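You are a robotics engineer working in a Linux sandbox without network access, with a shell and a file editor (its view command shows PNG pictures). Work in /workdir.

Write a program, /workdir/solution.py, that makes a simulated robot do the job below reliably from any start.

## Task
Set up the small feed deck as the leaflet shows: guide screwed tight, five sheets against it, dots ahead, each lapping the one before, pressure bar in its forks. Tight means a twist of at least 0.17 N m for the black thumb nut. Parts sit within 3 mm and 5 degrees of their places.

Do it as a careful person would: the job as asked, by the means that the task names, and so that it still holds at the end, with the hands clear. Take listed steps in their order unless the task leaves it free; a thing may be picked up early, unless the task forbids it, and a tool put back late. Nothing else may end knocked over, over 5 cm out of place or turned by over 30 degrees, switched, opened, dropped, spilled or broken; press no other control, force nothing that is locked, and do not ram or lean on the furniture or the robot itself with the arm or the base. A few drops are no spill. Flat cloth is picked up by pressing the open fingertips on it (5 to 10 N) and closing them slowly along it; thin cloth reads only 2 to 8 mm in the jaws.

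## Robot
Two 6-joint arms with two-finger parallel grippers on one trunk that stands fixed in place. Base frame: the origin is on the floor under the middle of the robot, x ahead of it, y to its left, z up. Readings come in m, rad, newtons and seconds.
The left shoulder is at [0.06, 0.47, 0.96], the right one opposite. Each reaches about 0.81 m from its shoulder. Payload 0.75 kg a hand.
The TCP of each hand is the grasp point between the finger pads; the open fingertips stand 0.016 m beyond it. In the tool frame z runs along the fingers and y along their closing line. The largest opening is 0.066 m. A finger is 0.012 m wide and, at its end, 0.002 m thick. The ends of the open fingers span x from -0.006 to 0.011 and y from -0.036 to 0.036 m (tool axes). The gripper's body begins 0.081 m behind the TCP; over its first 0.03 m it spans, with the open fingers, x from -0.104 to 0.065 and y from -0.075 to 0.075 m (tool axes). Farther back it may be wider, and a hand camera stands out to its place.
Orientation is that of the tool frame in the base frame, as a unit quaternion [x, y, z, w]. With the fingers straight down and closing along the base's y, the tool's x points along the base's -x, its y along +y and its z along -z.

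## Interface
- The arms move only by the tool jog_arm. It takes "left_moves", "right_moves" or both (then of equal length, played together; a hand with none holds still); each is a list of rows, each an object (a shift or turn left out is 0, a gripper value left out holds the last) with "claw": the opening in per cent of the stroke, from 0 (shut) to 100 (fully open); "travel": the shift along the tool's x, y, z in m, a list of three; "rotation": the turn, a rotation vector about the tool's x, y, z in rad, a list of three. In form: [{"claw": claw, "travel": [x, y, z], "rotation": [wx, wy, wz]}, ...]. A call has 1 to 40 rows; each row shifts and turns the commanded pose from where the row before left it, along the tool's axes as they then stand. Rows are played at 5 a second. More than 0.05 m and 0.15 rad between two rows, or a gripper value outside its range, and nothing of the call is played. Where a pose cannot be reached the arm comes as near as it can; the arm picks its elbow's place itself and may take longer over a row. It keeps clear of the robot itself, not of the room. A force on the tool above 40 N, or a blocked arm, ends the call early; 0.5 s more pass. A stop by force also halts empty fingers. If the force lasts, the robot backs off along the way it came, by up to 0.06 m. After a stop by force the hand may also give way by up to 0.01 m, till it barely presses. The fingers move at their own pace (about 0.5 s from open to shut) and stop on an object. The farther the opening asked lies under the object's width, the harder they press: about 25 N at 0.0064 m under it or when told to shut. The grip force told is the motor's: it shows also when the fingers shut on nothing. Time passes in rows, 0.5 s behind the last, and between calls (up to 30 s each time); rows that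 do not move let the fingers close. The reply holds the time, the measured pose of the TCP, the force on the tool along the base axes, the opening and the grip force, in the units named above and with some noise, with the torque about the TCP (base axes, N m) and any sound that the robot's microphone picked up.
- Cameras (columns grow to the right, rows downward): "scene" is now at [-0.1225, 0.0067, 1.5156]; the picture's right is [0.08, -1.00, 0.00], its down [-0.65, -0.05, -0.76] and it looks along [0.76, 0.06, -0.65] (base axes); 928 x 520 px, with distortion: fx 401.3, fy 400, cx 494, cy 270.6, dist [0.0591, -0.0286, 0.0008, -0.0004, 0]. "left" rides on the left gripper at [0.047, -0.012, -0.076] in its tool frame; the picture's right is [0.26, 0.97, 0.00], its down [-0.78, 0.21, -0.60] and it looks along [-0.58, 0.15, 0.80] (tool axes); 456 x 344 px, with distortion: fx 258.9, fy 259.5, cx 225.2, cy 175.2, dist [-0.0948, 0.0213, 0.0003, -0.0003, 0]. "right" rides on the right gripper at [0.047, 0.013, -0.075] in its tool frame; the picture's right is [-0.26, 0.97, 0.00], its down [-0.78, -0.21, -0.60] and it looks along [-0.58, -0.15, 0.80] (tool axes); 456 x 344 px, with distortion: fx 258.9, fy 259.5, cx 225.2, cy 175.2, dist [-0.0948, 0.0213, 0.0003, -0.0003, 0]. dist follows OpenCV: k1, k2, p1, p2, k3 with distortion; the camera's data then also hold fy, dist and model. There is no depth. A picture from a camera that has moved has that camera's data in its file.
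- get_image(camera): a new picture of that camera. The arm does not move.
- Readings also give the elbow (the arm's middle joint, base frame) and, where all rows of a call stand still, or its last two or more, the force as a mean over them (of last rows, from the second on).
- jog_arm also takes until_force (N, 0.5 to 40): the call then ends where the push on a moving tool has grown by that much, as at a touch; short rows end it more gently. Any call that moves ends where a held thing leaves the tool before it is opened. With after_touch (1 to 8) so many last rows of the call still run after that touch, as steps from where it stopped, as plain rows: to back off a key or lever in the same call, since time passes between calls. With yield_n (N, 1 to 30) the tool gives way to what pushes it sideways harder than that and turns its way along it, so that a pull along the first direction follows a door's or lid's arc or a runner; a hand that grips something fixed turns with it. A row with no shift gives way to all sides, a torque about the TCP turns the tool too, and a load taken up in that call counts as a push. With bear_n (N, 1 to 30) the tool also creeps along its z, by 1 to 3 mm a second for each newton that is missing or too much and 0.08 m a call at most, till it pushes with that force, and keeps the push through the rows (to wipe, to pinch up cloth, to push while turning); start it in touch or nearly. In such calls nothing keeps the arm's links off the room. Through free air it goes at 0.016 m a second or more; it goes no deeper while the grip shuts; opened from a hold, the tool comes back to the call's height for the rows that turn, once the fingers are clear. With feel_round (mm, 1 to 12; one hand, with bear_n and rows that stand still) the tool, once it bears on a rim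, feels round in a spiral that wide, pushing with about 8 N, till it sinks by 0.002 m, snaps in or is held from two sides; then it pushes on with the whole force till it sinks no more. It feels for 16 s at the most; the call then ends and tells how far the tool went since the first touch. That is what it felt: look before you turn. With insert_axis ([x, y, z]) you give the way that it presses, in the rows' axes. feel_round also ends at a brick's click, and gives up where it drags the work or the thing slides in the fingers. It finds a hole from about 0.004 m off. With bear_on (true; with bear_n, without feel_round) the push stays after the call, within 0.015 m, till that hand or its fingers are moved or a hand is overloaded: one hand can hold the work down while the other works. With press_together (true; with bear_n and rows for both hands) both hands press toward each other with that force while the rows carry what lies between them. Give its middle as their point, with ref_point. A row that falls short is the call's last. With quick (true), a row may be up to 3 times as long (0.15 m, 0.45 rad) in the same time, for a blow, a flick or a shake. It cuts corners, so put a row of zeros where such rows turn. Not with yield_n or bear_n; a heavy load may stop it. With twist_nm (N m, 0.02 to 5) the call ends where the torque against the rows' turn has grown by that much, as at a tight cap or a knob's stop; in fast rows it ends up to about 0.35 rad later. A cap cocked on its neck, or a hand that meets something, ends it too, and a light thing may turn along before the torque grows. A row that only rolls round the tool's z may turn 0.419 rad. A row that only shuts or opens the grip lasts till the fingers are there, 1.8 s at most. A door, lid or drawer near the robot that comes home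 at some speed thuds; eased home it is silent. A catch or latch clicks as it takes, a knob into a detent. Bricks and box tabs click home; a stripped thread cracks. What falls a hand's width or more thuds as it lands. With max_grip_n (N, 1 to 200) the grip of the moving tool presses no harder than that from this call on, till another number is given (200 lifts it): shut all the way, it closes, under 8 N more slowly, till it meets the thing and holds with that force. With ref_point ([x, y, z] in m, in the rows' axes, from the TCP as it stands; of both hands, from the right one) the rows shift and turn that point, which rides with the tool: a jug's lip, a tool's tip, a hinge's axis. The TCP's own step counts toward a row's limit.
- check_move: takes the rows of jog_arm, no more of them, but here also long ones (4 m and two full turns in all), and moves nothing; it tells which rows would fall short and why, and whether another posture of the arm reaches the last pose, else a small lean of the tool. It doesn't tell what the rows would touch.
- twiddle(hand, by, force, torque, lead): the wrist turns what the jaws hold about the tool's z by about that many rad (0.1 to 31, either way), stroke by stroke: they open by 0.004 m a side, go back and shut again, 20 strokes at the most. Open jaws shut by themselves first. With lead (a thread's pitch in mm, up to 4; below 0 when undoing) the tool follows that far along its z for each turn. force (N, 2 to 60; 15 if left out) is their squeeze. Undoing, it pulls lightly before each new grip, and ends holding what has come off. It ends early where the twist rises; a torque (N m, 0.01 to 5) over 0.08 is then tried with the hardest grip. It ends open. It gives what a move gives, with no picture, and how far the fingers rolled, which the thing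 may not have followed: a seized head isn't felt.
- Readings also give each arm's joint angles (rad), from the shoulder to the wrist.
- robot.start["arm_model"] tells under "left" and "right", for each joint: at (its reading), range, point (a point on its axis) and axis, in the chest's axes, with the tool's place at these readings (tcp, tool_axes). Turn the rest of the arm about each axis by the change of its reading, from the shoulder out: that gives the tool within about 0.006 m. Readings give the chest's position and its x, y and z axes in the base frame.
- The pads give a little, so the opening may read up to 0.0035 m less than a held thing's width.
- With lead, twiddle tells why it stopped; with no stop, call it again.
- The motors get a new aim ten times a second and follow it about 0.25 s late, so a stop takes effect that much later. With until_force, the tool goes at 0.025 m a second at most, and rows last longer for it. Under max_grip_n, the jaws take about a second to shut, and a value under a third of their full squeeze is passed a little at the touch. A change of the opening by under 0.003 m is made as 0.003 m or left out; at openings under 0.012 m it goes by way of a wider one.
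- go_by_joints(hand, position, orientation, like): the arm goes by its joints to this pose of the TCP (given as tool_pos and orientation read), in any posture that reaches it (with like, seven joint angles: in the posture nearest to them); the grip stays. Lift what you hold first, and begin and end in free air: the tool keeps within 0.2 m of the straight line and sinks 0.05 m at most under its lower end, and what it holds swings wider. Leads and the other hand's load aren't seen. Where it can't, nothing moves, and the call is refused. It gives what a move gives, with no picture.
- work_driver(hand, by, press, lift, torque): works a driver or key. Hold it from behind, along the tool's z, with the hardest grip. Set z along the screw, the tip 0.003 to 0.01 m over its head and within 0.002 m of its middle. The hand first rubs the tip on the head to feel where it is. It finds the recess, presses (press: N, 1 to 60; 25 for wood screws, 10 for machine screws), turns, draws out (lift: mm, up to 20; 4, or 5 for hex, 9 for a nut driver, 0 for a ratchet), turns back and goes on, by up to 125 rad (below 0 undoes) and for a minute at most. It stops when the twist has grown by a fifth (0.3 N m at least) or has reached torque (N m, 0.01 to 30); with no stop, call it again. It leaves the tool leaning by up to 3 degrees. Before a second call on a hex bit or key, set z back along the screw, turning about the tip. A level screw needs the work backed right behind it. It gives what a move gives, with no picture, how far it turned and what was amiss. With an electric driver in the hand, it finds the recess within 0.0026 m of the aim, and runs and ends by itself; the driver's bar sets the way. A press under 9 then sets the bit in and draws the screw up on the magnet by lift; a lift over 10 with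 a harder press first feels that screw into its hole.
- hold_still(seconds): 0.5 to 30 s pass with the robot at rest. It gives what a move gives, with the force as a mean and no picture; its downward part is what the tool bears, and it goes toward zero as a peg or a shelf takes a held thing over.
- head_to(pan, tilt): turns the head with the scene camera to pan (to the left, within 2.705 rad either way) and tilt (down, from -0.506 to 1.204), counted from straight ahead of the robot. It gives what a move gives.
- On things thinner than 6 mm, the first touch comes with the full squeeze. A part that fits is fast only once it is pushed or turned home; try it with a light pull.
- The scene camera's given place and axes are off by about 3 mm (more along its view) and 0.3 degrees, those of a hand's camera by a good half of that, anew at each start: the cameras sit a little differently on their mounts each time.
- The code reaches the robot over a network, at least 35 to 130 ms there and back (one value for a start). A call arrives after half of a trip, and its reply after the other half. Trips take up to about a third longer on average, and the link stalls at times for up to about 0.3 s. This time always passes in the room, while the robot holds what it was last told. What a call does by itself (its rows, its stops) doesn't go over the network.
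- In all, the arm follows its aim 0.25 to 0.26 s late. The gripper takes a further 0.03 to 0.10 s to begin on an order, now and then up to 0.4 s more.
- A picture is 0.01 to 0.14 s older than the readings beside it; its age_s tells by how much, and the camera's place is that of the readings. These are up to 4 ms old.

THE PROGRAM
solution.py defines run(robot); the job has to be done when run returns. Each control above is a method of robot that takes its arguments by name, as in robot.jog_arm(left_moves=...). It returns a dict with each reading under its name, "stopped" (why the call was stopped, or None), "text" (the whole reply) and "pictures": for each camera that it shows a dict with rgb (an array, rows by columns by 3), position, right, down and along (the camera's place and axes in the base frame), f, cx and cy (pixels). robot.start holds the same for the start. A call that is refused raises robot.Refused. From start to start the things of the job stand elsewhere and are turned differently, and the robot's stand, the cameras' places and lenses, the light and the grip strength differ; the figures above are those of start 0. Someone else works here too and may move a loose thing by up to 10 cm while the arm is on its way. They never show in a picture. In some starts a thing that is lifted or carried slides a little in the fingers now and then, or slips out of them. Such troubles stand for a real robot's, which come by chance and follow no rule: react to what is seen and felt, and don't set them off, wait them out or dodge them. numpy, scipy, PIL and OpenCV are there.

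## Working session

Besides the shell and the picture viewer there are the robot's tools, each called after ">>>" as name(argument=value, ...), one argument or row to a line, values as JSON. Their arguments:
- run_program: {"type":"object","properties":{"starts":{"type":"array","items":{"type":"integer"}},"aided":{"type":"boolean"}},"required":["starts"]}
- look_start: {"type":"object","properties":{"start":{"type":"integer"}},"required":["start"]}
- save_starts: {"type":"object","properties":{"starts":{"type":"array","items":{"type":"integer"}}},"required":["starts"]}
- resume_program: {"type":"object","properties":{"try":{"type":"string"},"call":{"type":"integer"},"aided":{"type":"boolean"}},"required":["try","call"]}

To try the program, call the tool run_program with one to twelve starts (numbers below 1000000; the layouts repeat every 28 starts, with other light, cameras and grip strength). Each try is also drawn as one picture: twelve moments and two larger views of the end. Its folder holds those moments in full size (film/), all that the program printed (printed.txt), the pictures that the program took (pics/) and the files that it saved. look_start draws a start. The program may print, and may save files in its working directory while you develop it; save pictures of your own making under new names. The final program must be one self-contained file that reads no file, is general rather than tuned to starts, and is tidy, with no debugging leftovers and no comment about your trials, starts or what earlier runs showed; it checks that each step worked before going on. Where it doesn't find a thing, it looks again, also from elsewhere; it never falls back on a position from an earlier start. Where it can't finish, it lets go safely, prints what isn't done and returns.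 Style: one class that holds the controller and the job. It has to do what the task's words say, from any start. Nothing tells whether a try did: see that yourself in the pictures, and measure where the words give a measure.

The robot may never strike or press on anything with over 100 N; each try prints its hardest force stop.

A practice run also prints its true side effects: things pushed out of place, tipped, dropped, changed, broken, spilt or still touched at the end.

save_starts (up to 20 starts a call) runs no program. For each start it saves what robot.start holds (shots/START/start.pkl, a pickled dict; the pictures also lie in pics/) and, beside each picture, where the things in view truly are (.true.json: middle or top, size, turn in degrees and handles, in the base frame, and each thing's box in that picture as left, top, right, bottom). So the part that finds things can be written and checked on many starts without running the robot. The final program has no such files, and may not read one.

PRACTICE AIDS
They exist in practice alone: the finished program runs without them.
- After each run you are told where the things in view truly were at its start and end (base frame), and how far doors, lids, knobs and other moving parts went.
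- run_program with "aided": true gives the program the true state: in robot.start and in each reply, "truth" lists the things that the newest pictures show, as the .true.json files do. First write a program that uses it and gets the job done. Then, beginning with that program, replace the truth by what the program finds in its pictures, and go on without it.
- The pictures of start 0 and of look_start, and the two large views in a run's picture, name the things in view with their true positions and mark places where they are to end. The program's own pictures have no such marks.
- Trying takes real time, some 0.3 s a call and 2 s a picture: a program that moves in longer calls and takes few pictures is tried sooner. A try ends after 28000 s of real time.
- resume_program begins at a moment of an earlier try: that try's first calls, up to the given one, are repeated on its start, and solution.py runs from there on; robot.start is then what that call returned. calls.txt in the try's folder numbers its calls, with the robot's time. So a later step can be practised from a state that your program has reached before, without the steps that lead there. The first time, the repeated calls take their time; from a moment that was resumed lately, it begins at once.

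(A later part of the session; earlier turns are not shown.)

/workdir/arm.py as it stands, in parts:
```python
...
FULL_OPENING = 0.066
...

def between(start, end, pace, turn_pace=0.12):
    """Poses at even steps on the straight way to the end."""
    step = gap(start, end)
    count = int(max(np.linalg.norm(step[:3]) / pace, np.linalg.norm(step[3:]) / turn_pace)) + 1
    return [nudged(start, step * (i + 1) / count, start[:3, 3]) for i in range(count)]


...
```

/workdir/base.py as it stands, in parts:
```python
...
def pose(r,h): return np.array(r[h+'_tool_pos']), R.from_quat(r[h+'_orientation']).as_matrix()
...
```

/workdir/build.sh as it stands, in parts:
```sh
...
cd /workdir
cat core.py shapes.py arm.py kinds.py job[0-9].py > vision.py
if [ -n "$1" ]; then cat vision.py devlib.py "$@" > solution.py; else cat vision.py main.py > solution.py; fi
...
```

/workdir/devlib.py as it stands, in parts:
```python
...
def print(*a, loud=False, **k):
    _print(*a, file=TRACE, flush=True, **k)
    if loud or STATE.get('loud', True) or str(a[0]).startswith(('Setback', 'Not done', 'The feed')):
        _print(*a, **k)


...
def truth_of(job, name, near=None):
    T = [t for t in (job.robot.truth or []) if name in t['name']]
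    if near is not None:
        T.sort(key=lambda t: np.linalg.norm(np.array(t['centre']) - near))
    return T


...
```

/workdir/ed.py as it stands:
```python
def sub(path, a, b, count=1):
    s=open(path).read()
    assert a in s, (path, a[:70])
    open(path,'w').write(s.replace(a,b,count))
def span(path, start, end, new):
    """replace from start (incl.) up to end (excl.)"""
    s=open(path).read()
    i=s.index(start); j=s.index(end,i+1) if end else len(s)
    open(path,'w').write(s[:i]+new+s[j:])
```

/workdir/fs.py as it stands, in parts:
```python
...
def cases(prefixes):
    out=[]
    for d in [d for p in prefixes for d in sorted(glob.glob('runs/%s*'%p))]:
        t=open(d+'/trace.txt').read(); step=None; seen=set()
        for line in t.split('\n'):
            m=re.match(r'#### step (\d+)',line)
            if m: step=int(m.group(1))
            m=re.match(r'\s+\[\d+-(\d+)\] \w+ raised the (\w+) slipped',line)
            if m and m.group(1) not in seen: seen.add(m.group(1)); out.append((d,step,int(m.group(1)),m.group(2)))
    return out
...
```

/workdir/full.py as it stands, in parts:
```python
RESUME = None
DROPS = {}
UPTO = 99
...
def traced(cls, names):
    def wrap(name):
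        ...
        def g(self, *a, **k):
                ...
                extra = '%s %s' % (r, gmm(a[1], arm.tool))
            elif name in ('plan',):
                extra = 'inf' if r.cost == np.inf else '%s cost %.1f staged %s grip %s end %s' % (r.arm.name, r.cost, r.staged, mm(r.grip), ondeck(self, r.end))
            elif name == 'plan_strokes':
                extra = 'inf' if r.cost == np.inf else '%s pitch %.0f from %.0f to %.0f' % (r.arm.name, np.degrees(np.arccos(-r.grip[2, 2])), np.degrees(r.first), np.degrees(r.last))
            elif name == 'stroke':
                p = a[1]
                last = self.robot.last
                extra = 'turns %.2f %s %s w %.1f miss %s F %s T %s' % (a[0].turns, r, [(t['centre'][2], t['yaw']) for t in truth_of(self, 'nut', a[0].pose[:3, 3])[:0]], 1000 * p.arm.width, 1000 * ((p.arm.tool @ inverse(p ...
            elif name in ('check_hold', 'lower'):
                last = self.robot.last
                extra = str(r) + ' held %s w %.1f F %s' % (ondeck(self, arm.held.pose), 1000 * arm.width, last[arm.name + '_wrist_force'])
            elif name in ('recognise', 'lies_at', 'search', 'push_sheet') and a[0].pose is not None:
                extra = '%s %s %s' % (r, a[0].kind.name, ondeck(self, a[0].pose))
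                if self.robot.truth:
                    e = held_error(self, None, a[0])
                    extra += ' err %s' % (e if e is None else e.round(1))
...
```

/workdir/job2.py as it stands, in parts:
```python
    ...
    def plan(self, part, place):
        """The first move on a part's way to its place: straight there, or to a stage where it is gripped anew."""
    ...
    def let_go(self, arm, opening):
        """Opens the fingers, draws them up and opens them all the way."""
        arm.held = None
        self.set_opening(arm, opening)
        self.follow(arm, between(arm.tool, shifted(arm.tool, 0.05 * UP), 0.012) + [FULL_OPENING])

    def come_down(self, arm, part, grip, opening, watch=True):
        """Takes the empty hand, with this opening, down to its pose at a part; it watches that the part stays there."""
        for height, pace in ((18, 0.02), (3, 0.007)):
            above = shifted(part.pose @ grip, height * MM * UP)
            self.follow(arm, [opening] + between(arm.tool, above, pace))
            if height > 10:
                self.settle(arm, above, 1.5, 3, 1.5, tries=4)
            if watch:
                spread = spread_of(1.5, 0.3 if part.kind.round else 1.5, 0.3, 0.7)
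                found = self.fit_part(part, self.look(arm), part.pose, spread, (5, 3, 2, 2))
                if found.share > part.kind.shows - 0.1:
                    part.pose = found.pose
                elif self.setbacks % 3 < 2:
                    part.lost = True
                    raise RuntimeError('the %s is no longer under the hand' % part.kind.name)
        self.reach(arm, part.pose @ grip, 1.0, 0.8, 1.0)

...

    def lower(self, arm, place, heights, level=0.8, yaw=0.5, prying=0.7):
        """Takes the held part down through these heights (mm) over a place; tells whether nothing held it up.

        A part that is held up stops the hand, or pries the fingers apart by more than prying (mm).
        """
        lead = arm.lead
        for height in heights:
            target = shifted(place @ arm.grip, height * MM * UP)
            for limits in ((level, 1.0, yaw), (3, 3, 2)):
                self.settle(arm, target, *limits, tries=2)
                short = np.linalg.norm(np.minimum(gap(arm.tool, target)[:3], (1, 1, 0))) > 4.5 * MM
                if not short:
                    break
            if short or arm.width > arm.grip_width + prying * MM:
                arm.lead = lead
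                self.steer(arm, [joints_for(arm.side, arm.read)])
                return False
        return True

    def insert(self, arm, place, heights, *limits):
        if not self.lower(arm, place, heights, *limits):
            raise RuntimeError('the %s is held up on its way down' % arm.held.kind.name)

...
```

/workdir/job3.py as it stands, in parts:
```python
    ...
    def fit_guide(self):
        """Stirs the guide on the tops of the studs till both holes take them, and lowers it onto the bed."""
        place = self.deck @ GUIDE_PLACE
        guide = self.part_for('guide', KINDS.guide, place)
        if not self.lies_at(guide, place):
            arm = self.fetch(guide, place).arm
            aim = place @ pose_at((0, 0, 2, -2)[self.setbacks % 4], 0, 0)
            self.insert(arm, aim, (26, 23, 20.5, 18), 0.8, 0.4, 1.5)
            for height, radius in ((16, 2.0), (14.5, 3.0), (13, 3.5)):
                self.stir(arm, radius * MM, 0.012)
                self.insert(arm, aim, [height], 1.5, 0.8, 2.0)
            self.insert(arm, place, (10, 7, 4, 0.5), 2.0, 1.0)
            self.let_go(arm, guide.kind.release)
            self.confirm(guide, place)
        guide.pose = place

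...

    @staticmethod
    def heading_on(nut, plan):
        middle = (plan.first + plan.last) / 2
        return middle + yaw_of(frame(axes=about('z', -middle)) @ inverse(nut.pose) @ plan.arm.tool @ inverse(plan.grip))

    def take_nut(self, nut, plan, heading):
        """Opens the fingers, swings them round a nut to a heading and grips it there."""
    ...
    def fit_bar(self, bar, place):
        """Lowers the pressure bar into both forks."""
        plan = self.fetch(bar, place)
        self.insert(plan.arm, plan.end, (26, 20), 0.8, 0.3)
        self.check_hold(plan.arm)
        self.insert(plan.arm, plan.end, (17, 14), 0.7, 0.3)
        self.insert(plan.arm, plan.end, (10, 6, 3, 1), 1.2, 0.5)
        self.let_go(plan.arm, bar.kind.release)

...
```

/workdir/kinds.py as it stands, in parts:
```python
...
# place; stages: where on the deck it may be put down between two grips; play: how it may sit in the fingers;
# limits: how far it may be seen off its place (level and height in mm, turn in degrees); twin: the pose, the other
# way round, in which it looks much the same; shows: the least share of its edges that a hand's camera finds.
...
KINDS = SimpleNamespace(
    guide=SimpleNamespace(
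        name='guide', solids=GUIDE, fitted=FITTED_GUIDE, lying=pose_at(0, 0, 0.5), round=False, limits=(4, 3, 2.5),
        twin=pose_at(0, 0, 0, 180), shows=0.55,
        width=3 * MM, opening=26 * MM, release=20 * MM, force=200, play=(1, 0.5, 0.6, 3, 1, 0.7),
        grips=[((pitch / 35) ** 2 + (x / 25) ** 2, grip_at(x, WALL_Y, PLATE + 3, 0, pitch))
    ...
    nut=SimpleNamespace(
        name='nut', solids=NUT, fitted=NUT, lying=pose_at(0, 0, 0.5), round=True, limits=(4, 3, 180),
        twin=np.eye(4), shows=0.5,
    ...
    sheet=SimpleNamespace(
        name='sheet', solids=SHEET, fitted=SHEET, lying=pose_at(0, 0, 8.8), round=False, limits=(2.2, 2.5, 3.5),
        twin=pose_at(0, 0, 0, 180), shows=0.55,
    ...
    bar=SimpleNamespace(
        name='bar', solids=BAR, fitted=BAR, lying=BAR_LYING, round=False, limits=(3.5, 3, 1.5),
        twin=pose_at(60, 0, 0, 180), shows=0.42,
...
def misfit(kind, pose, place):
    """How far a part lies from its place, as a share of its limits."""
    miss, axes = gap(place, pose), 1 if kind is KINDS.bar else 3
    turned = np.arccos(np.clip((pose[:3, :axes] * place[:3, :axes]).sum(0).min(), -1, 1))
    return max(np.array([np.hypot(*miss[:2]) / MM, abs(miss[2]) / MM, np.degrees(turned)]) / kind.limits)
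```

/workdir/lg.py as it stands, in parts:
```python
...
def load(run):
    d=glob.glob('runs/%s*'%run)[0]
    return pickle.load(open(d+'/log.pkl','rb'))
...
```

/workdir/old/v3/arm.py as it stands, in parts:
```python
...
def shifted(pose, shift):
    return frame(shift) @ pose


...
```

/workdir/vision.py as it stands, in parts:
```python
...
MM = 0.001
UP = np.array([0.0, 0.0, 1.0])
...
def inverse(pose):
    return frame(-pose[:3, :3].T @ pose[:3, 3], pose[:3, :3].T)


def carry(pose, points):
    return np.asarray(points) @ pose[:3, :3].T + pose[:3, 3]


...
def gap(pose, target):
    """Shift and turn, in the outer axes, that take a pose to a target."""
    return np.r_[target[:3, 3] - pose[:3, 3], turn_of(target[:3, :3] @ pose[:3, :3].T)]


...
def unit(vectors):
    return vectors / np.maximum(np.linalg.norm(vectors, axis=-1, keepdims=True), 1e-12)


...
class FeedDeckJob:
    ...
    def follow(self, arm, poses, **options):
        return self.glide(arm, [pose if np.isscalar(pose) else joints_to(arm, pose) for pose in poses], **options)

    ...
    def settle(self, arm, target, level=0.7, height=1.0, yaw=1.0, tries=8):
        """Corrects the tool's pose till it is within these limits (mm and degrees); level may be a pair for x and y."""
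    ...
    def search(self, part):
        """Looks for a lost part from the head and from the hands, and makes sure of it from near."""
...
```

```bash
cd /workdir && cat > sb.py <<'E'
"""python3 sb.py RUN [pattern] [before] [after]: context of each setback"""
import sys,glob,re
d=glob.glob('runs/%s'%sys.argv[1])[0]; L=[l.rstrip() for l in open(d+'/trace.txt')]
pat=sys.argv[2] if len(sys.argv)>2 else ''; nb=int(sys.argv[3]) if len(sys.argv)>3 else 7; na=int(sys.argv[4]) if len(sys.argv)>4 else 0
skip=r'steer |travel $|free_hands|let_go $|pick raised' if len(sys.argv)<6 else r'zzzz'
L=[l for l in L if not re.search(skip,l)]
for i,l in enumerate(L):
    if l.startswith('Setback') and re.search(pat,l):
        print('--',d[5:]); print('\n'.join(re.sub(r' +',' ',x)[:150] for x in L[max(i-nb,0):i+1]))
        if na: print('\n'.join(re.sub(r' +',' ',x)[:150] for x in [x for x in L[i+1:] if not re.search(' pic |settle|held \d',x)][:na]))
E
python3 sb.py 043_start18 "" 6 2; python3 sb.py 043_start56 nut 6 2; python3 sb.py 043_start15 nut 6 3;  python3 sb.py 043_start31 "nut|held up" 7 2; python3 sb.py 043_start40 "" 9 3
```

```text
-- 043_start18
 [210-211] travel
 pic 25 right fit DECK share 0.00 n 0 step [0. 0. 0. 0. 0. 0.]
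 pic 25 right fit NUT share 0.00 n 0 step [ 0.2 -0.5 0. 0. -0. -0. ]
 pic 25 right fit NUT share 0.06 n 8 step [-1. 2. -0. -0. -0. 0.]
 pic 25 right fit NUT share 0.00 n 0 step [ 0.1 -0.1 -0. -0. -0. -0. ]
 [212-212] recognise False nut [ 114.33 -261.16 -0.01 0.01 0.02 0. ] err [ -1.3 58.6 0. 0. 0. -21. -0.2]
Setback: the nut is not where it should be.
 [212-214] let_go
 [219-220] travel
-- 043_start56
 [254-255] travel
 pic 23 right fit DECK share 1.00 n 14 step [-0.1 -0.9 -1. -0.2 0.1 -0.1]
 pic 23 right fit NUT share 0.00 n 0 step [0. 0. 0. 0. 0. 0.]
 pic 23 right fit NUT share 0.00 n 0 step [ 0.1 -0.8 0. 0. 0. -0. ]
 pic 23 right fit NUT share 0.00 n 0 step [0. 0. 0. 0. 0. 0.]
 [256-256] recognise False nut [ -30.68 -260.4 -0.17 0.03 0.17 0. ] err [ 74.6 2.2 0.2 0. 0.2 -107. 1.8]
Setback: the nut is not where it should be.
 [256-258] let_go
 [263-264] travel
-- 043_start15
 [141-142] stroke turns 6.02 None [] w 23.1 miss [-0.68 -0.11 -0.83] F [0.4, -0.2, 0.7] T [-0.11, -0.04, -0.26]
 [143-143] settle True [-0.63 -0.16 -1.55 0.23 0.24 0.57]
 [144-145] stroke turns 6.10 0.22 [] w 23.1 miss [ 2.72 2.56 -1.62] F [5.5, -3.9, -3.5] T [0.06, 0.11, 0.22]
 [146-147] settle True [-0.21 -0.78 0.21 -0.24 0.1 0.11]
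 [149] jog_arm stopped: stopped in row 14 (left hand): the held thing left the tool; the commanded pose is now the measured one
 [148-149] stroke raised the turning of the nut was stopped: stopped in row 14 (left hand): the held thing left the tool; the commanded pose is now th
Setback: the turning of the nut was stopped: stopped in row 14 (left hand): the held thing left the tool; the commanded pose is now the measured one.
 [149-151] let_go
 [156-156] plan_strokes left pitch 0 from 81 to -165
 [156-157] travel
-- 043_start15
 [183-184] travel
 pic 27 right fit DECK share 0.58 n 45 step [ 0.3 0.8 0.3 -0. -0. 0. ]
 pic 27 right fit NUT share 0.00 n 0 step [ 1.1 3.1 0. -0. 0. -0. ]
 pic 27 right fit NUT share 0.17 n 17 step [-1.6 -0. 0. 0. -0. 0. ]
 pic 27 right fit NUT share 0.00 n 0 step [ 0.1 1.1 0. -0. 0. 0. ]
 [185-185] recognise False nut [-163.05 -201.33 -0.05 -0.13 -0.01 -0. ] err [ 57.6 -17.3 0.1 0. 0.1 156. 0.1]
Setback: the nut is not where it should be.
 [185-187] let_go
 [192-193] travel
 [194-194] recognise True nut [ -77.85 -226.58 -0.01 -0.06 0.08 0. ] err [ -0.7 -0.3 0. 0. 0.1 155. 0.1]
-- 043_start31
 held 66 guide err [ -0.5 0.2 -6.1 2. 0.8 -90. -0.1] w 2.3 z 43
 [64-66] settle False [ 0.85 0.21 4.95 0.28 -0.79 -0.05]
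 held 67 guide err [ -0.7 0. -6.1 2. 0.9 -90. -0.3] w 2.3 z 43
 held 68 guide err [ -0.6 0.1 -6.2 2. 1.2 -90. -0.3] w 2.3 z 43
 [66-68] settle False [ 0.85 0.19 4.82 0.89 -0.76 -0.3 ]
 held 69 guide err [ -0.6 0.6 -6.1 2. 1. -90. -0.4] w 2.3 z 44
 [60-69] lower False held [ 3.67 78.58 43.61 0.77 -0.65 -0.33] w 2.3 F [-0.4, -2.3, 0.2]
Setback: the guide is held up on its way down.
 [71] jog_arm stopped: stopped in row 16 (right hand): the held thing left the tool; the commanded pose is now the measured one
 [70-71] travel raised the guide slipped out of the fingers
-- 043_start31
 pic 29 right fit DECK share 0.00 n 0 step [0. 0. 0. 0. 0. 0.]
 pic 29 right fit NUT share 0.82 n 113 step [ 1. -1.9 -0.1 0. 0.1 0. ]
 pic 29 right fit NUT share 0.82 n 113 step [ 1. 0. -0.1 0. 0.1 0. ]
 pic 29 right fit NUT share 0.82 n 112 step [ 0. -0. -0.1 -0. 0.1 0. ]
 [262-262] recognise True nut [ 118.42 -270.98 -0.07 -0. 0.12 0. ] err [ 0.7 11. 0.1 0. 0.1 178. -0. ]
 [263-265] settle True [ 0.55 0.1 0.36 -0.11 -0.27 0.41]
 pic 30 right fit NUT share 0.00 n 0 step [-0.5 0.1 -0. -0. -0. 0. ]
Setback: the nut is no longer under the hand.
 [266-268] let_go
 [273-274] travel
-- 043_start40
 [107-107] recognise True nut [46.34 89.18 46.32 0.02 -0.03 -0. ] err [ 1.8 0.2 -1.3 0. 0. -61. 0.7]
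 [105-107] lies_at True nut [46.34 89.18 46.32 0.02 -0.03 -0. ] err [ 1.8 0.2 -1.3 0. 0. -61. 0.7]
== checkpoint 3 at call 107, t 193
#### step 3 the far nut tight
 [107-107] plan_strokes right pitch 42 from 57 to 21
 [107-108] travel
 pic 23 right fit DECK share 0.92 n 271 step [ 0.3 0.5 0.1 -0.1 -0.1 0.1]
 [110-113] settle True [ 0.4 0.05 1.06 -0.24 0.13 0.3 ]
 [114-124] settle False [ 2.33 1.45 6.9 0.16 -0.46 0.16]
Setback: the right hand does not get where it should.
 [125-127] let_go
 [130-130] plan_strokes right pitch 42 from 57 to 21
 [130-131] travel
-- 043_start40
 [887-887] recognise True sheet [-77.35 -30.66 43.04 2.98 -2.43 -91.87] err [ 0. -0.4 -0.3 3. 3.4 -92. -91.2]
 [887-888] travel
 pic 81 right fit DECK share 0.86 n 810 step [-0. 0.1 -0. -0.1 0. -0. ]
 pic 81 right fit SHEET share 1.00 n 305 step [ 0.6 0.1 -0.7 0.1 -2.2 -0. ]
 pic 81 right fit SHEET share 1.00 n 305 step [ 0.6 0.1 -0.7 0.1 -2.2 -0. ]
 pic 81 right fit SHEET share 0.25 n 71 step [ 0.5 0.2 -1.1 0.9 -2.5 0.1]
 pic 81 right fit SHEET share 1.00 n 304 step [-0.1 0.4 0.1 0.1 -0.1 -0.1]
 [889-889] recognise True sheet [-77.14 -30.54 43.02 2.98 -2.41 -91.93] err [ -0.2 -0.5 -0.3 3. 3.4 -92. -91.2]
 [884-889] lies_at False sheet [-77.24 -30.6 43.03 2.98 -2.42 -91.9 ] err [ -0.1 -0.4 -0.3 3. 3.4 -92. -91.2]
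Setback: the sheet does not lie at its place.
 [892-893] travel
 [894-894] recognise True sheet [-77.37 -30.69 43.05 3. -2.41 -91.85] err [ 0.1 -0.3 -0.3 3. 3.4 -92. -91.2]
 [894-895] travel/workdir/sb.py:10: SyntaxWarning: invalid escape sequence '\d'
  if na: print('\n'.join(re.sub(r' +',' ',x)[:150] for x in [x for x in L[i+1:] if not re.search(' pic |settle|held \d',x)][:na]))
/workdir/sb.py:10: SyntaxWarning: invalid escape sequence '\d'
  if na: print('\n'.join(re.sub(r' +',' ',x)[:150] for x in [x for x in L[i+1:] if not re.search(' pic |settle|held \d',x)][:na]))
/workdir/sb.py:10: SyntaxWarning: invalid escape sequence '\d'
  if na: print('\n'.join(re.sub(r' +',' ',x)[:150] for x in [x for x in L[i+1:] if not re.search(' pic |settle|held \d',x)][:na]))
/workdir/sb.py:10: SyntaxWarning: invalid escape sequence '\d'
  if na: print('\n'.join(re.sub(r' +',' ',x)[:150] for x in [x for x in L[i+1:] if not re.search(' pic |settle|held \d',x)][:na]))
/workdir/sb.py:10: SyntaxWarning: invalid escape sequence '\d'
  if na: print('\n'.join(re.sub(r' +',' ',x)[:150] for x in [x for x in L[i+1:] if not re.search(' pic |settle|held \d',x)][:na]))
```

```bash
cd /workdir && sed -i "s/' pic |settle|held \\\\d'/r' pic |settle|held [0-9]'/" sb.py && cat > nt.py <<'E'
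"""nut statistics: python3 nt.py PREFIX..."""
import sys,glob,re,pickle,numpy as np
for d in [d for p in sys.argv[1:] for d in sorted(glob.glob('runs/%s*'%p))]:
    t=open(d+'/trace.txt').read(); log=pickle.load(open(d+'/log.pkl','rb'))
    g={h:[e['last'][h+'_gripper_force'] for e in log if e['cam']==h and 0.02<e['last'][h+'_gripper_width']<0.0245 or e['cam']==h and e['last'][h+'_gripper_width']<0.008] for h in ('left','right')}
    out=d[5:]+' grip '+' '.join('%s%.0f'%(h[0],np.max(v)) for h,v in g.items() if v)
    for blk in t.split('#### step')[1:]:
        if 'tight' not in blk.split('\n')[0]: continue
        p=re.search(r'plan_strokes (\w)\w+ pitch (\d+)',blk); S=re.findall(r'stroke turns ([\d.]+) (\S+) ',blk)
        idle=[float(b) for a,b in S if b!='None' and float(a)<5.3]
        if p and idle: out+=' | %s%s idle %.2f~%.2f @%s:'%(p.group(1),p.group(2),np.median(idle),np.std(idle),next((a for a,b in S if b=='None'),'-'))+' '.join('s' if b=='None' else b for a,b in S if float(a)>=5.3 and (b=='None' or float(b)>0.14))
    print(out)
E
python3 nt.py 041 042 043
```

```text
041_start12 grip r28 | r42 idle 0.08~0.02 @6.28:0.18 0.23 s 0.34 | r25 idle 0.08~0.02 @6.18:s 0.16 s 0.25 s 0.25 s 0.36
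041_start15 grip r30 | l0 idle 0.10~0.04 @6.06:s 0.31
041_start16 grip l33 r33
041_start18 grip r34 | r25 idle 0.09~0.02 @5.96:s 0.33 | r0 idle 0.10~0.02 @6.10:s 0.37
041_start21 grip l33 r34 | l0 idle 0.06~0.03 @6.04:s 0.18 s 0.22 s 0.3 | l0 idle 0.07~0.02 @6.00:s 0.22 s 0.39
041_start8 grip l33 r33 | l0 idle 0.11~0.02 @6.04:s 0.19 s 0.37 | l0 idle 0.11~0.03 @6.09:s 0.45
042_start15 grip l30 r29 | l0 idle 0.10~0.05 @6.03:s 0.16 s 0.18 s 0.21 s 0.19 s 0.2 s 0.29
042_start16 grip l34 r33 | l0 idle 0.08~0.03 @6.12:s 0.28 | l0 idle 0.06~0.03 @6.07:s s 0.18 s 0.23 s s 0.29
042_start18 grip r33
042_start24 grip r23
042_start6 grip r31 | r0 idle 0.11~0.02 @6.11:s 0.3 | l0 idle 0.09~0.02 @6.10:s 0.42
042_start9 grip r27 | r0 idle 0.09~0.02 @6.20:0.21 s 0.26 s 0.17 s 0.22 s 0.25 s 0.27 | l0 idle 0.09~0.02 @6.18:0.17 s 0.16 s 0.19 s 0.22 s 0.32
043_start15 grip r29 | l0 idle 0.08~0.03 @6.02:s 0.22 s 0.42 | l0 idle 0.08~0.04 @6.03:s 0.24 s 0.36
043_start18 grip r33 | r25 idle 0.09~0.02 @6.34:s s 0.35 | r0 idle 0.06~0.01 @6.14:s s 0.27
043_start31 grip r34 | r31 idle 0.09~0.03 @6.03:s 0.29 | r0 idle 0.08~0.02 @6.08:s 0.41
043_start40 grip r33 | r42 idle 0.08~0.02 @6.99:s 0.35 | r25 idle 0.10~0.01 @6.02:s 0.16 s 0.27 s 0.28
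043_start44 grip l33 r33 | l0 idle 0.09~0.02 @6.05:s 0.25 s 0.16 s 0.37 | l0 idle 0.08~0.02 @6.03:s 0.45
043_start49 grip l31 r31 | l0 idle 0.08~0.01 @6.12:s 0.23 s 0.27 | l0 idle 0.07~0.02 @6.08:s 0.2 s 0.36
043_start51 grip r33 | l37 idle 0.08~0.03 @6.03:s 0.18 s 0.35 | l0 idle 0.10~0.01 @6.16:s s 0.26 s 0.32
043_start56 grip r26 | l48 idle 0.08~0.02 @6.29:s 0.39 | r18 idle 0.11~0.02 @6.23:s 0.3
```

```bash
cd /workdir && python3 - <<'E'
from ed import *
sub('arm.py','''def between(start''','''def way_out(tool):
    """The direction nearest to straight up in which the fingers slide off what is between them."""
    return unit(UP - tool[2, 1] * tool[:3, 1])


def between(start''')
sub('job2.py',"""        self.follow(arm, between(arm.tool, shifted(arm.tool, 0.05 * UP), 0.012) + [FULL_OPENING])""",
"""        free = shifted(arm.tool, 0.02 * way_out(arm.tool))
        self.follow(arm, between(arm.tool, free, 0.007) + between(free, shifted(free, 0.03 * UP), 0.012) + [FULL_OPENING])""")
sub('job2.py',"above = shifted(part.pose @ grip, height * MM * UP)","above = shifted(part.pose @ grip, height * MM * way_out(part.pose @ grip))")
sub('kinds.py',"limits=(4, 3, 2.5)","limits=(4, 4, 3, 2.5)")
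sub('kinds.py',"limits=(4, 3, 180)","limits=(4, 4, 3, 180)")
sub('kinds.py',"limits=(2.2, 2.5, 3.5)","limits=(2.2, 2.2, 2.5, 3.5)")
sub('kinds.py',"limits=(3.5, 3, 1.5)","limits=(2.2, 4.5, 3, 1.5)")
sub('kinds.py',"(level and height in mm, turn in degrees)","(along its x, y and z in mm, turned in degrees)")
span('kinds.py',"    miss, axes = gap(place, pose), 1",None,'''    axes = 1 if kind is KINDS.bar else 3
    turned = np.arccos(np.clip((pose[:3, :axes] * place[:3, :axes]).sum(0).min(), -1, 1))
    shares = np.r_[carry(inverse(place), pose[:3, 3]) / MM, np.degrees(turned)] / kind.limits
    return max(np.hypot(*shares[:2]), *np.abs(shares[2:]))
''')
sub('job3.py',"""            self.insert(arm, place, (10, 7, 4, 0.5), 2.0, 1.0)
""","""            self.insert(arm, place, [10], 2.0, 1.0)
            if not self.lower(arm, place, (7, 4, 0.5), 2.0, 1.0) and self.pried(arm, 0.7):
                raise RuntimeError('the guide is jammed on the studs')
""")
sub('job2.py',"if short or arm.width > arm.grip_width + prying * MM:","if short or self.pried(arm, prying):")
sub('job2.py','''    def lower(self''','''    @staticmethod
    def pried(arm, limit):
        """Whether the fingers stand farther apart than after the grip, by over this limit (mm)."""
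        return arm.width > arm.grip_width + limit * MM

    def lower(self''')
sub('job3.py',"""        self.insert(plan.arm, plan.end, (10, 6, 3, 1), 1.2, 0.5)
""","""        self.insert(plan.arm, plan.end, (10, 6, 3), 1.2, 0.5)
        self.settle(plan.arm, shifted(plan.end, MM * UP) @ plan.arm.grip, (1.5, 0.6), 1.5, 0.6, tries=5)
""")
sub('full.py',"[(t['centre'][2], t['yaw']) for t in truth_of(self, 'nut', a[0].pose[:3, 3])[:0]]","[t['yaw'] for t in truth_of(self, 'nut', a[0].pose[:3, 3])[:1]]")
sub('nt.py',"""S=re.findall(r'stroke turns ([\\d.]+) (\\S+) ',blk)""","""S=re.findall(r'stroke turns ([\\d.]+) (\\S+) ',blk); Y=[float(y) for y in re.findall(r'stroke turns [\\d.]+ \\S+ \\[(\\S+)\\]',blk)]; Y=['']*len(S) if len(Y)!=len(S) else ['(%d)'%((y-Y[-1]+180)%360-180) for y in Y]""")
sub('nt.py',"""' '.join('s' if b=='None' else b for a,b in S if""","""' '.join(('s' if b=='None' else b)+y for (a,b),y in zip(S,Y) if""")
sub('full.py',"DROPS = {}","DROPS = dict(guide=0.4, nut=0.4, sheet=0.25, bar=0.5, max=5, each=2)")
E
./build.sh full.py
```

```text
2024 solution.py
```

>>> run_program(
  starts=[34,37,52,43,46,72],
  aided=true,
)

```text
start 34: the program ran to its end; ended at 884 s after 326 calls; force stops 0; side effects: none; picture: runs/044_start34/film.png
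truly, at the start (base frame, m): small feed deck middle [0.394, -0.141, 0.774], turned -90.0 degrees; aluminium guide middle [0.389, -0.336, 0.746], turned -90.0 degrees; small tag sheet middle [0.328, 0.048, 0.746], turned 2.0 degrees; small tag sheet middle [0.328, 0.132, 0.746], turned -1.0 degrees; small tag sheet middle [0.328, 0.216, 0.746], turned 1.0 degrees; small tag sheet middle [0.508, 0.107, 0.746], turned -2.0 degrees; small tag sheet middle [0.508, 0.191, 0.746], turned 1.0 degrees; pressure bar middle [0.42, -0.49, 0.758], turned 0.0 degrees; black thumb nut middle [0.252, -0.331, 0.743], turned 13.0 degrees; black thumb nut middle [0.495, -0.43, 0.743], turned -151.0 degrees; feed deck board middle [0.499, -0.141, 0.742], turned -90.0 degrees; feed deck leaflet middle [0.674, -0.141, 0.869], turned -90.0 degrees
truly, at the end (base frame, m): small feed deck middle [0.394, -0.141, 0.774], turned -90.0 degrees; aluminium guide middle [0.396, -0.062, 0.782], turned -90.0 degrees; small tag sheet middle [0.378, 0.013, 0.761], turned -8.0 degrees; small tag sheet middle [0.328, 0.133, 0.746], turned -1.0 degrees; small tag sheet middle [0.328, 0.217, 0.746], turned 1.0 degrees; small tag sheet middle [0.508, 0.107, 0.746], turned -2.0 degrees; small tag sheet middle [0.508, 0.191, 0.746], turned 1.0 degrees; pressure bar middle [0.42, -0.49, 0.758], turned 0.0 degrees; black thumb nut middle [0.44, -0.051, 0.782], turned -8.0 degrees; black thumb nut middle [0.315, -0.051, 0.782], turned -157.0 degrees; folded red t-shirt middle [0.381, -0.675, 0.761], turned -89.0 degrees; folded red t-shirt middle [0.38, -0.683, 0.74], turned -91.0 degrees
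Setback: the nut slipped out of the fingers.
Setback: the sheet slipped out of the fingers.
Setback: no hand can take the sheet to its place.
Setback: no hand can take the sheet to its place.
Setback: no hand can take the sheet to its place.
Setback: no hand can take the sheet to its place.
Setback: no hand can take the sheet to its place.
Setback: no hand can take the sheet to its place.
done [5] ns
g. n. n. b[-82,-349,-44] s[-116,184,-17] s[-71,184,-19] s[-26,184,-19] s[19,184,-19] s[64,184,-19]
calls 326 pictures 59 cpu 127 t 884

start 37: the program ran to its end; ended at 1158 s after 532 calls; force stops 0; side effects: none; picture: runs/044_start37/film.png
truly, at the start (base frame, m): small feed deck middle [0.385, -0.095, 0.774], turned -89.0 degrees; aluminium guide middle [0.385, -0.29, 0.746], turned -89.0 degrees; small tag sheet middle [0.315, 0.093, 0.746], turned 3.0 degrees; small tag sheet middle [0.313, 0.177, 0.746], turned 0.0 degrees; small tag sheet middle [0.31, 0.261, 0.746], turned 2.0 degrees; small tag sheet middle [0.493, 0.156, 0.746], turned -1.0 degrees; small tag sheet middle [0.491, 0.24, 0.746], turned 2.0 degrees; pressure bar middle [0.419, -0.443, 0.758], turned 1.0 degrees; black thumb nut middle [0.409, -0.384, 0.743], turned 37.0 degrees; black thumb nut middle [0.247, -0.294, 0.743], turned 6.0 degrees; feed deck board middle [0.49, -0.092, 0.742], turned -89.0 degrees; feed deck leaflet middle [0.665, -0.088, 0.869], turned -89.0 degrees
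truly, at the end (base frame, m): small feed deck middle [0.384, -0.095, 0.774], turned -89.0 degrees; aluminium guide middle [0.384, -0.017, 0.782], turned -89.0 degrees; small tag sheet middle [0.486, -0.123, 0.778], turned -88.0 degrees; small tag sheet middle [0.35, -0.126, 0.78], turned -88.0 degrees; small tag sheet middle [0.304, -0.127, 0.78], turned -88.0 degrees; small tag sheet middle [0.44, -0.124, 0.78], turned -88.0 degrees; small tag sheet middle [0.395, -0.124, 0.78], turned -88.0 degrees; pressure bar middle [0.492, -0.093, 0.802], turned -88.0 degrees; black thumb nut middle [0.429, -0.004, 0.782], turned 22.0 degrees; black thumb nut middle [0.304, -0.007, 0.782], turned 4.0 degrees; folded red t-shirt middle [0.381, -0.625, 0.761], turned -89.0 degrees; folded red t-shirt middle [0.38, -0.633, 0.74], turned -91.0 degrees
Setback: the guide is no longer under the hand.
Setback: the nut slipped out of the fingers.
Setback: the right hand does not get where it should.
Setback: the nut is not where it should be.
Setback: the bar slipped out of the fingers.
done [12] nb
g. n. n. b. s[1,-1,0] s. s. s. s.
calls 532 pictures 106 cpu 183 t 1158

start 52: the program ran to its end; ended at 1342 s after 659 calls; force stops 0; side effects: none; picture: runs/044_start52/film.png
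truly, at the start (base frame, m): small feed deck middle [0.379, -0.001, 0.774], turned -90.0 degrees; aluminium guide middle [0.374, -0.196, 0.746], turned -90.0 degrees; small tag sheet middle [0.314, 0.189, 0.746], turned 2.0 degrees; small tag sheet middle [0.314, 0.273, 0.746], turned -1.0 degrees; small tag sheet middle [0.314, 0.357, 0.746], turned 1.0 degrees; small tag sheet middle [0.494, 0.247, 0.746], turned -2.0 degrees; small tag sheet middle [0.494, 0.331, 0.746], turned 1.0 degrees; pressure bar middle [0.403, -0.35, 0.758], turned 0.0 degrees; black thumb nut middle [0.532, -0.283, 0.743], turned 176.0 degrees; black thumb nut middle [0.247, -0.283, 0.743], turned -115.0 degrees; feed deck board middle [0.484, -0.001, 0.742], turned -90.0 degrees; feed deck leaflet middle [0.66, -0.001, 0.869], turned -90.0 degrees
truly, at the end (base frame, m): small feed deck middle [0.379, -0.001, 0.774], turned -90.0 degrees; aluminium guide middle [0.381, 0.078, 0.782], turned -90.0 degrees; small tag sheet middle [0.387, -0.03, 0.78], turned -90.0 degrees; small tag sheet middle [0.299, -0.03, 0.78], turned -90.0 degrees; small tag sheet middle [0.343, -0.03, 0.78], turned -89.0 degrees; small tag sheet middle [0.434, -0.03, 0.78], turned -90.0 degrees; small tag sheet middle [0.477, -0.03, 0.778], turned -90.0 degrees; pressure bar middle [0.486, 0.0, 0.802], turned -90.0 degrees; black thumb nut middle [0.426, 0.089, 0.782], turned -134.0 degrees; black thumb nut middle [0.301, 0.089, 0.782], turned 91.0 degrees; folded red t-shirt middle [0.381, -0.525, 0.761], turned -89.0 degrees; folded red t-shirt middle [0.38, -0.533, 0.74], turned -91.0 degrees
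Setback: the nut slipped out of the fingers.
Setback: the nut slipped out of the fingers.
Setback: the right hand does not get where it should.
Setback: the sheet slipped out of the fingers.
Setback: the sheet does not lie at its place.
Setback: the sheet does not lie at its place.
Setback: the sheet does not lie at its place.
Setback: the sheet slipped out of the fingers.
done [12] nnss
g. n. n. b. s[-2,1,0] s. s[-2,1,0] s. s.
calls 659 pictures 136 cpu 197 t 1342

start 43: the program ran to its end; ended at 1900 s after 834 calls; force stops 0; side effects: none; picture: runs/044_start43/film.png
truly, at the start (base frame, m): small feed deck middle [0.377, 0.05, 0.774], turned -90.0 degrees; aluminium guide middle [0.372, -0.145, 0.746], turned -90.0 degrees; small tag sheet middle [0.312, 0.24, 0.746], turned 2.0 degrees; small tag sheet middle [0.312, 0.324, 0.746], turned -1.0 degrees; small tag sheet middle [0.312, 0.408, 0.746], turned 1.0 degrees; small tag sheet middle [0.492, 0.298, 0.746], turned -2.0 degrees; small tag sheet middle [0.492, 0.382, 0.746], turned 1.0 degrees; pressure bar middle [0.402, -0.299, 0.758], turned 0.0 degrees; black thumb nut middle [0.455, -0.213, 0.743], turned -162.0 degrees; black thumb nut middle [0.213, -0.151, 0.743], turned 168.0 degrees; feed deck board middle [0.482, 0.05, 0.742], turned -90.0 degrees; feed deck leaflet middle [0.658, 0.05, 0.869], turned -90.0 degrees
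truly, at the end (base frame, m): small feed deck middle [0.377, 0.05, 0.774], turned -90.0 degrees; aluminium guide middle [0.38, 0.128, 0.782], turned -90.0 degrees; small tag sheet middle [0.297, 0.02, 0.78], turned -90.0 degrees; small tag sheet middle [0.386, 0.02, 0.78], turned -90.0 degrees; small tag sheet middle [0.433, 0.021, 0.78], turned -90.0 degrees; small tag sheet middle [0.477, 0.019, 0.778], turned -90.0 degrees; small tag sheet middle [0.342, 0.02, 0.78], turned -90.0 degrees; pressure bar middle [0.484, 0.049, 0.802], turned -90.0 degrees; black thumb nut middle [0.424, 0.14, 0.782], turned -168.0 degrees; black thumb nut middle [0.299, 0.14, 0.782], turned 114.0 degrees; folded red t-shirt middle [0.381, -0.475, 0.761], turned -89.0 degrees; folded red t-shirt middle [0.38, -0.483, 0.74], turned -91.0 degrees
Setback: the turning of the nut was stopped: stopped in row 12 (left hand): the held thing left the tool; the commanded pose is now the measured one.
Setback: the right hand does not get where it should.
Setback: the right arm did not follow.
Setback: the nut slipped out of the fingers.
Setback: the sheet slipped out of the fingers.
Setback: the sheet slipped out of the fingers.
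Setback: the bar slipped out of the fingers.
Setback: the bar slipped out of the fingers.
Setback: the deck is not where it should be.
Setback: no hand can take the bar to its place.
Setback: the deck is not where it should be.
Setback: no hand can take the bar to its place.
Setback: the deck is not where it should be.
Setback: no hand can take the bar to its place.
Setback: the bar was not found.
done [12] nssbb
g. n. n. b. s. s. s. s. s.
calls 834 pictures 182 cpu 588 t 1900

start 46: the program ran to its end; ended at 467 s after 215 calls; force stops 0; side effects: none; picture: runs/044_start46/film.png
truly, at the start (base frame, m): small feed deck middle [0.493, -0.145, 0.774], turned -90.0 degrees; aluminium guide middle [0.488, -0.34, 0.746], turned -90.0 degrees; small tag sheet middle [0.429, 0.045, 0.746], turned 2.0 degrees; small tag sheet middle [0.429, 0.129, 0.746], turned -1.0 degrees; small tag sheet middle [0.429, 0.213, 0.746], turned 1.0 degrees; small tag sheet middle [0.609, 0.103, 0.746], turned -2.0 degrees; small tag sheet middle [0.609, 0.187, 0.746], turned 1.0 degrees; pressure bar middle [0.556, -0.495, 0.758], turned 179.0 degrees; black thumb nut middle [0.534, -0.425, 0.743], turned 86.0 degrees; black thumb nut middle [0.605, -0.406, 0.743], turned -3.0 degrees; feed deck board middle [0.598, -0.145, 0.742], turned -90.0 degrees
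truly, at the end (base frame, m): small feed deck middle [0.493, -0.145, 0.774], turned -90.0 degrees; aluminium guide middle [0.495, -0.067, 0.782], turned -90.0 degrees; small tag sheet middle [0.429, 0.045, 0.746], turned 2.0 degrees; small tag sheet middle [0.429, 0.129, 0.746], turned -1.0 degrees; small tag sheet middle [0.429, 0.213, 0.746], turned 1.0 degrees; small tag sheet middle [0.609, 0.103, 0.746], turned -2.0 degrees; small tag sheet middle [0.609, 0.187, 0.746], turned 1.0 degrees; pressure bar middle [0.556, -0.496, 0.758], turned 179.0 degrees; black thumb nut middle [0.534, -0.425, 0.743], turned 86.0 degrees; black thumb nut middle [0.504, -0.038, 0.782], turned 108.0 degrees; folded red t-shirt middle [0.481, -0.675, 0.761], turned -89.0 degrees; folded red t-shirt middle [0.48, -0.683, 0.74], turned -91.0 degrees
Setback: the nut slipped out of the fingers.
Setback: the nut slipped out of the fingers.
Setback: no hand can take the nut to its place.
Setback: the nut is not where it should be.
Setback: the nut was not found.
Setback: the nut is not where it should be.
Setback: the nut is not where it should be.
Setback: the nut is not where it should be.
Setback: the nut is not where it should be.
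Setback: the nut is not where it should be.
done [1] nn
g. n[-37,17,0] n[88,17,0] b[-44,-351,-44] s[-164,220,-32] s[-119,220,-34] s[-74,220,-34] s[-29,220,-34] s[16,220,-34]
calls 215 pictures 66 cpu 153 t 467

start 72: the program ran to its end; ended at 1103 s after 421 calls; force stops 0; side effects: none; picture: runs/044_start72/film.png
truly, at the start (base frame, m): small feed deck middle [0.493, 0.052, 0.774], turned -89.0 degrees; aluminium guide middle [0.493, -0.143, 0.746], turned -89.0 degrees; small tag sheet middle [0.423, 0.24, 0.746], turned 3.0 degrees; small tag sheet middle [0.421, 0.324, 0.746], turned 0.0 degrees; small tag sheet middle [0.419, 0.408, 0.746], turned 2.0 degrees; small tag sheet middle [0.602, 0.303, 0.746], turned -1.0 degrees; small tag sheet middle [0.599, 0.386, 0.746], turned 2.0 degrees; pressure bar middle [0.587, -0.296, 0.758], turned -4.0 degrees; black thumb nut middle [0.596, -0.227, 0.743], turned -91.0 degrees; black thumb nut middle [0.644, -0.208, 0.743], turned -27.0 degrees; feed deck board middle [0.598, 0.054, 0.742], turned -89.0 degrees
truly, at the end (base frame, m): small feed deck middle [0.493, 0.052, 0.774], turned -88.0 degrees; aluminium guide middle [0.492, 0.13, 0.782], turned -89.0 degrees; small tag sheet middle [0.423, 0.24, 0.746], turned 3.0 degrees; small tag sheet middle [0.421, 0.324, 0.746], turned 0.0 degrees; small tag sheet middle [0.419, 0.408, 0.746], turned 2.0 degrees; small tag sheet middle [0.59, 0.239, 0.743], turned -27.0 degrees; small tag sheet middle [0.599, 0.387, 0.746], turned 2.0 degrees; pressure bar middle [0.587, -0.296, 0.758], turned -3.0 degrees; black thumb nut middle [0.537, 0.143, 0.782], turned -87.0 degrees; black thumb nut middle [0.413, 0.14, 0.782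], turned 24.0 degrees; folded red t-shirt middle [0.481, -0.475, 0.761], turned -89.0 degrees; folded red t-shirt middle [0.48, -0.483, 0.74], turned -91.0 degrees
Setback: the guide slipped out of the fingers.
Setback: the guide slipped out of the fingers.
Setback: the sheet slipped out of the fingers.
Setback: no hand can take the sheet to its place.
Setback: no hand can take the sheet to its place.
Setback: no hand can take the sheet to its place.
Setback: no hand can take the sheet to its place.
Setback: no hand can take the sheet to its place.
Setback: no hand can take the sheet to its place.
done [5] ggs
g. n. n. b[-22,-350,-44] s[1,215,-35] s[46,215,-37] s[-76,220,-34] s[-31,220,-34] s[14,220,-34]
calls 421 pictures 77 cpu 282 t 1103
```

```bash
cd /workdir; python3 sb.py 044_start34 "no hand" 4 0 | head -7;  python3 sb.py 044_start72 "no hand" 4 0 | head -7; grep -v "steer\|held \|settle\|  pic \|travel $\|free_hands\|let_go" runs/044_start46/trace.txt | sed -n '/step 2/,$p' | cut -c1-160 | head -36; python3 nt.py 044
```

```text
-- 044_start34
 [284-288] search None sheet [-12.76 150.4 12.44 -2.24 -5.79 -7.37] err [-2.7 3.6 11.3 32. 6.2 -8. -7.1]
 [288-288] lies_at False sheet [-12.76 150.4 12.44 -2.24 -5.79 -7.37] err [-2.7 3.6 11.3 32. 6.2 -8. -7.1]
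 [288-288] push_sheet False sheet [-12.76 150.4 12.44 -2.24 -5.79 -7.37] err [-2.7 3.6 11.3 32. 6.2 -8. -7.1]
 [288-288] plan inf
Setback: no hand can take the sheet to its place.
-- 044_start34
-- 044_start72
 [369-373] search None sheet [134. 22.27 52.89 -17.39 40.53 -44.51] err [-37.3 161.6 -46.8 174. 42.9 -27. -54.1]
 [373-373] lies_at False sheet [134. 22.27 52.89 -17.39 40.53 -44.51] err [-37.3 161.6 -46.8 174. 42.9 -27. -54.1]
 [373-373] push_sheet False sheet [134. 22.27 52.89 -17.39 40.53 -44.51] err [-37.3 161.6 -46.8 174. 42.9 -27. -54.1]
 [373-373] plan inf
Setback: no hand can take the sheet to its place.
-- 044_start72
#### step 2 the far nut on its stud
  [70-70] lies_at False nut [ 112.67 -260.83   -0.01    0.      0.01   -0.  ] err [-0.4 -0.   0.   0.   0.  -3.  -0.1]
  [70-70] plan right cost 0.9 staged False grip [ -0.54   0.    21.61   0.   160.     0.  ] end [47.4 90.  55.   0.   0.  45. ]
  [72-72] recognise True nut [ 112.47 -261.11   -0.02    0.01    0.12    0.  ] err [-0.2  0.2  0.   0.   0.1 -3.  -0.1]
  [70-79] pick 
   INJECT drop of nut at call 80 row 4
  [79-80] travel raised the nut slipped out of the fingers
Setback: the nut slipped out of the fingers.
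  [90-90] recognise True nut [ 110.31 -257.99    0.04   -0.      0.01   -0.  ] err [-1.   1.1 -0.   0.   0.  -9.  -0.1]
  [86-90] search None nut [ 110.31 -257.99    0.04   -0.      0.01   -0.  ] err [-1.   1.1 -0.   0.   0.  -9.  -0.1]
  [90-90] lies_at False nut [ 110.31 -257.99    0.04   -0.      0.01   -0.  ] err [-1.   1.1 -0.   0.   0.  -9.  -0.1]
  [90-90] plan right cost 0.9 staged False grip [ -0.54   0.    21.61   0.   160.     0.  ] end [47.4 90.  55.   0.   0.  45. ]
  [92-92] recognise True nut [ 110.52 -258.07    0.15   -0.01    0.17    0.  ] err [-1.2  1.2 -0.2  0.   0.2 -9.  -0.1]
  [90-101] pick 
   INJECT drop of nut at call 104 row 1
Setback: the nut slipped out of the fingers.
  [115-115] recognise True nut [ 11.34 104.35  37.22 -16.02   0.4   48.08] err [  0.3   0.9   2.  166.   15.6 108.   47.5]
  [111-115] search None nut [ 11.34 104.35  37.22 -16.02   0.4   48.08] err [  0.3   0.9   2.  166.   15.6 108.   47.5]
  [115-115] lies_at False nut [ 11.34 104.35  37.22 -16.02   0.4   48.08] err [  0.3   0.9   2.  166.   15.6 108.   47.5]
  [115-115] plan inf
Setback: no hand can take the nut to its place.
  [122-122] recognise True nut [  9.26 103.77  40.25 -18.55  14.33  40.97] err [  0.8   0.6  -0.7 166.   22.9 108.   39.3]
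  [118-122] search None nut [  9.26 103.77  40.25 -18.55  14.33  40.97] err [  0.8   0.6  -0.7 166.   22.9 108.   39.3]
  [122-122] lies_at False nut [  9.26 103.77  40.25 -18.55  14.33  40.97] err [  0.8   0.6  -0.7 166.   22.9 108.   39.3]
  [122-122] plan right cost 2.6 staged False grip [ -3.1    0.    21.77   0.   145.     0.  ] end [47.4 90.  55.   0.   0.   0. ]
  [124-124] recognise False nut [  9.26 103.77  40.25 -18.55  14.33  40.97] err [  0.8   0.6  -0.7 166.   22.9 108.   39.3]
  [122-124] pick raised the nut is not where it should be
Setback: the nut is not where it should be.
  [131-131] recognise False nut [  7.6  107.04  39.98  -0.01   0.02  34.35] err [  3.3  -0.   -1.  166.    0.  108.   34.3]
  [133-133] recognise False nut [  7.6  107.04  39.98  -0.01   0.02  34.35] err [  3.3  -0.   -1.  166.    0.  108.   34.3]
  [138-138] recognise False nut [ 25.82 342.59   2.86   7.34  44.08   7.04] err None
  [140-140] recognise False nut [ 25.82 342.59   2.86   7.34  44.08   7.04] err None
  [127-155] search raised the nut was not found
Setback: the nut was not found.
  [162-162] recognise True nut [ 19.62 350.1    7.25  -4.89  50.76 -11.49] err None
  [158-162] search None nut [ 19.62 350.1    7.25  -4.89  50.76 -11.49] err None
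044_start34 grip r33 | r0 idle 0.11~0.02 @6.08:s(9) 0.39(0) | l0 idle 0.09~0.02 @6.05:s(5) s(1) 0.39(0)
044_start37 grip r31 | r0 idle 0.09~0.03 @6.09:s(4) 0.36(0) | l0 idle 0.09~0.02 @6.06:s(5) 0.32(0)
044_start43 grip l21 r22 | l0 idle 0.10~0.01 @6.21:s(7) s(3) s(0) 0.17(0) s(0) 0.28(0) | l0 idle 0.08~0.05 @6.14:s(9) 0.16(6) s(0) 0.29(0)
044_start46 grip r33
044_start52 grip r33 | l0 idle 0.11~0.03 @5.98:s(12) 0.22(2) s(2) 0.35(0) | l0 idle 0.09~0.03 @6.18:s(10) 0.17(0) s(0) 0.44(0)
044_start72 grip l33 r33 | l0 idle 0.08~0.02 @6.13:s(11) 0.19(2) s(1) 0.33(0) | l0 idle 0.10~0.01 @6.07:s(4) s(2) 0.35(0)
```

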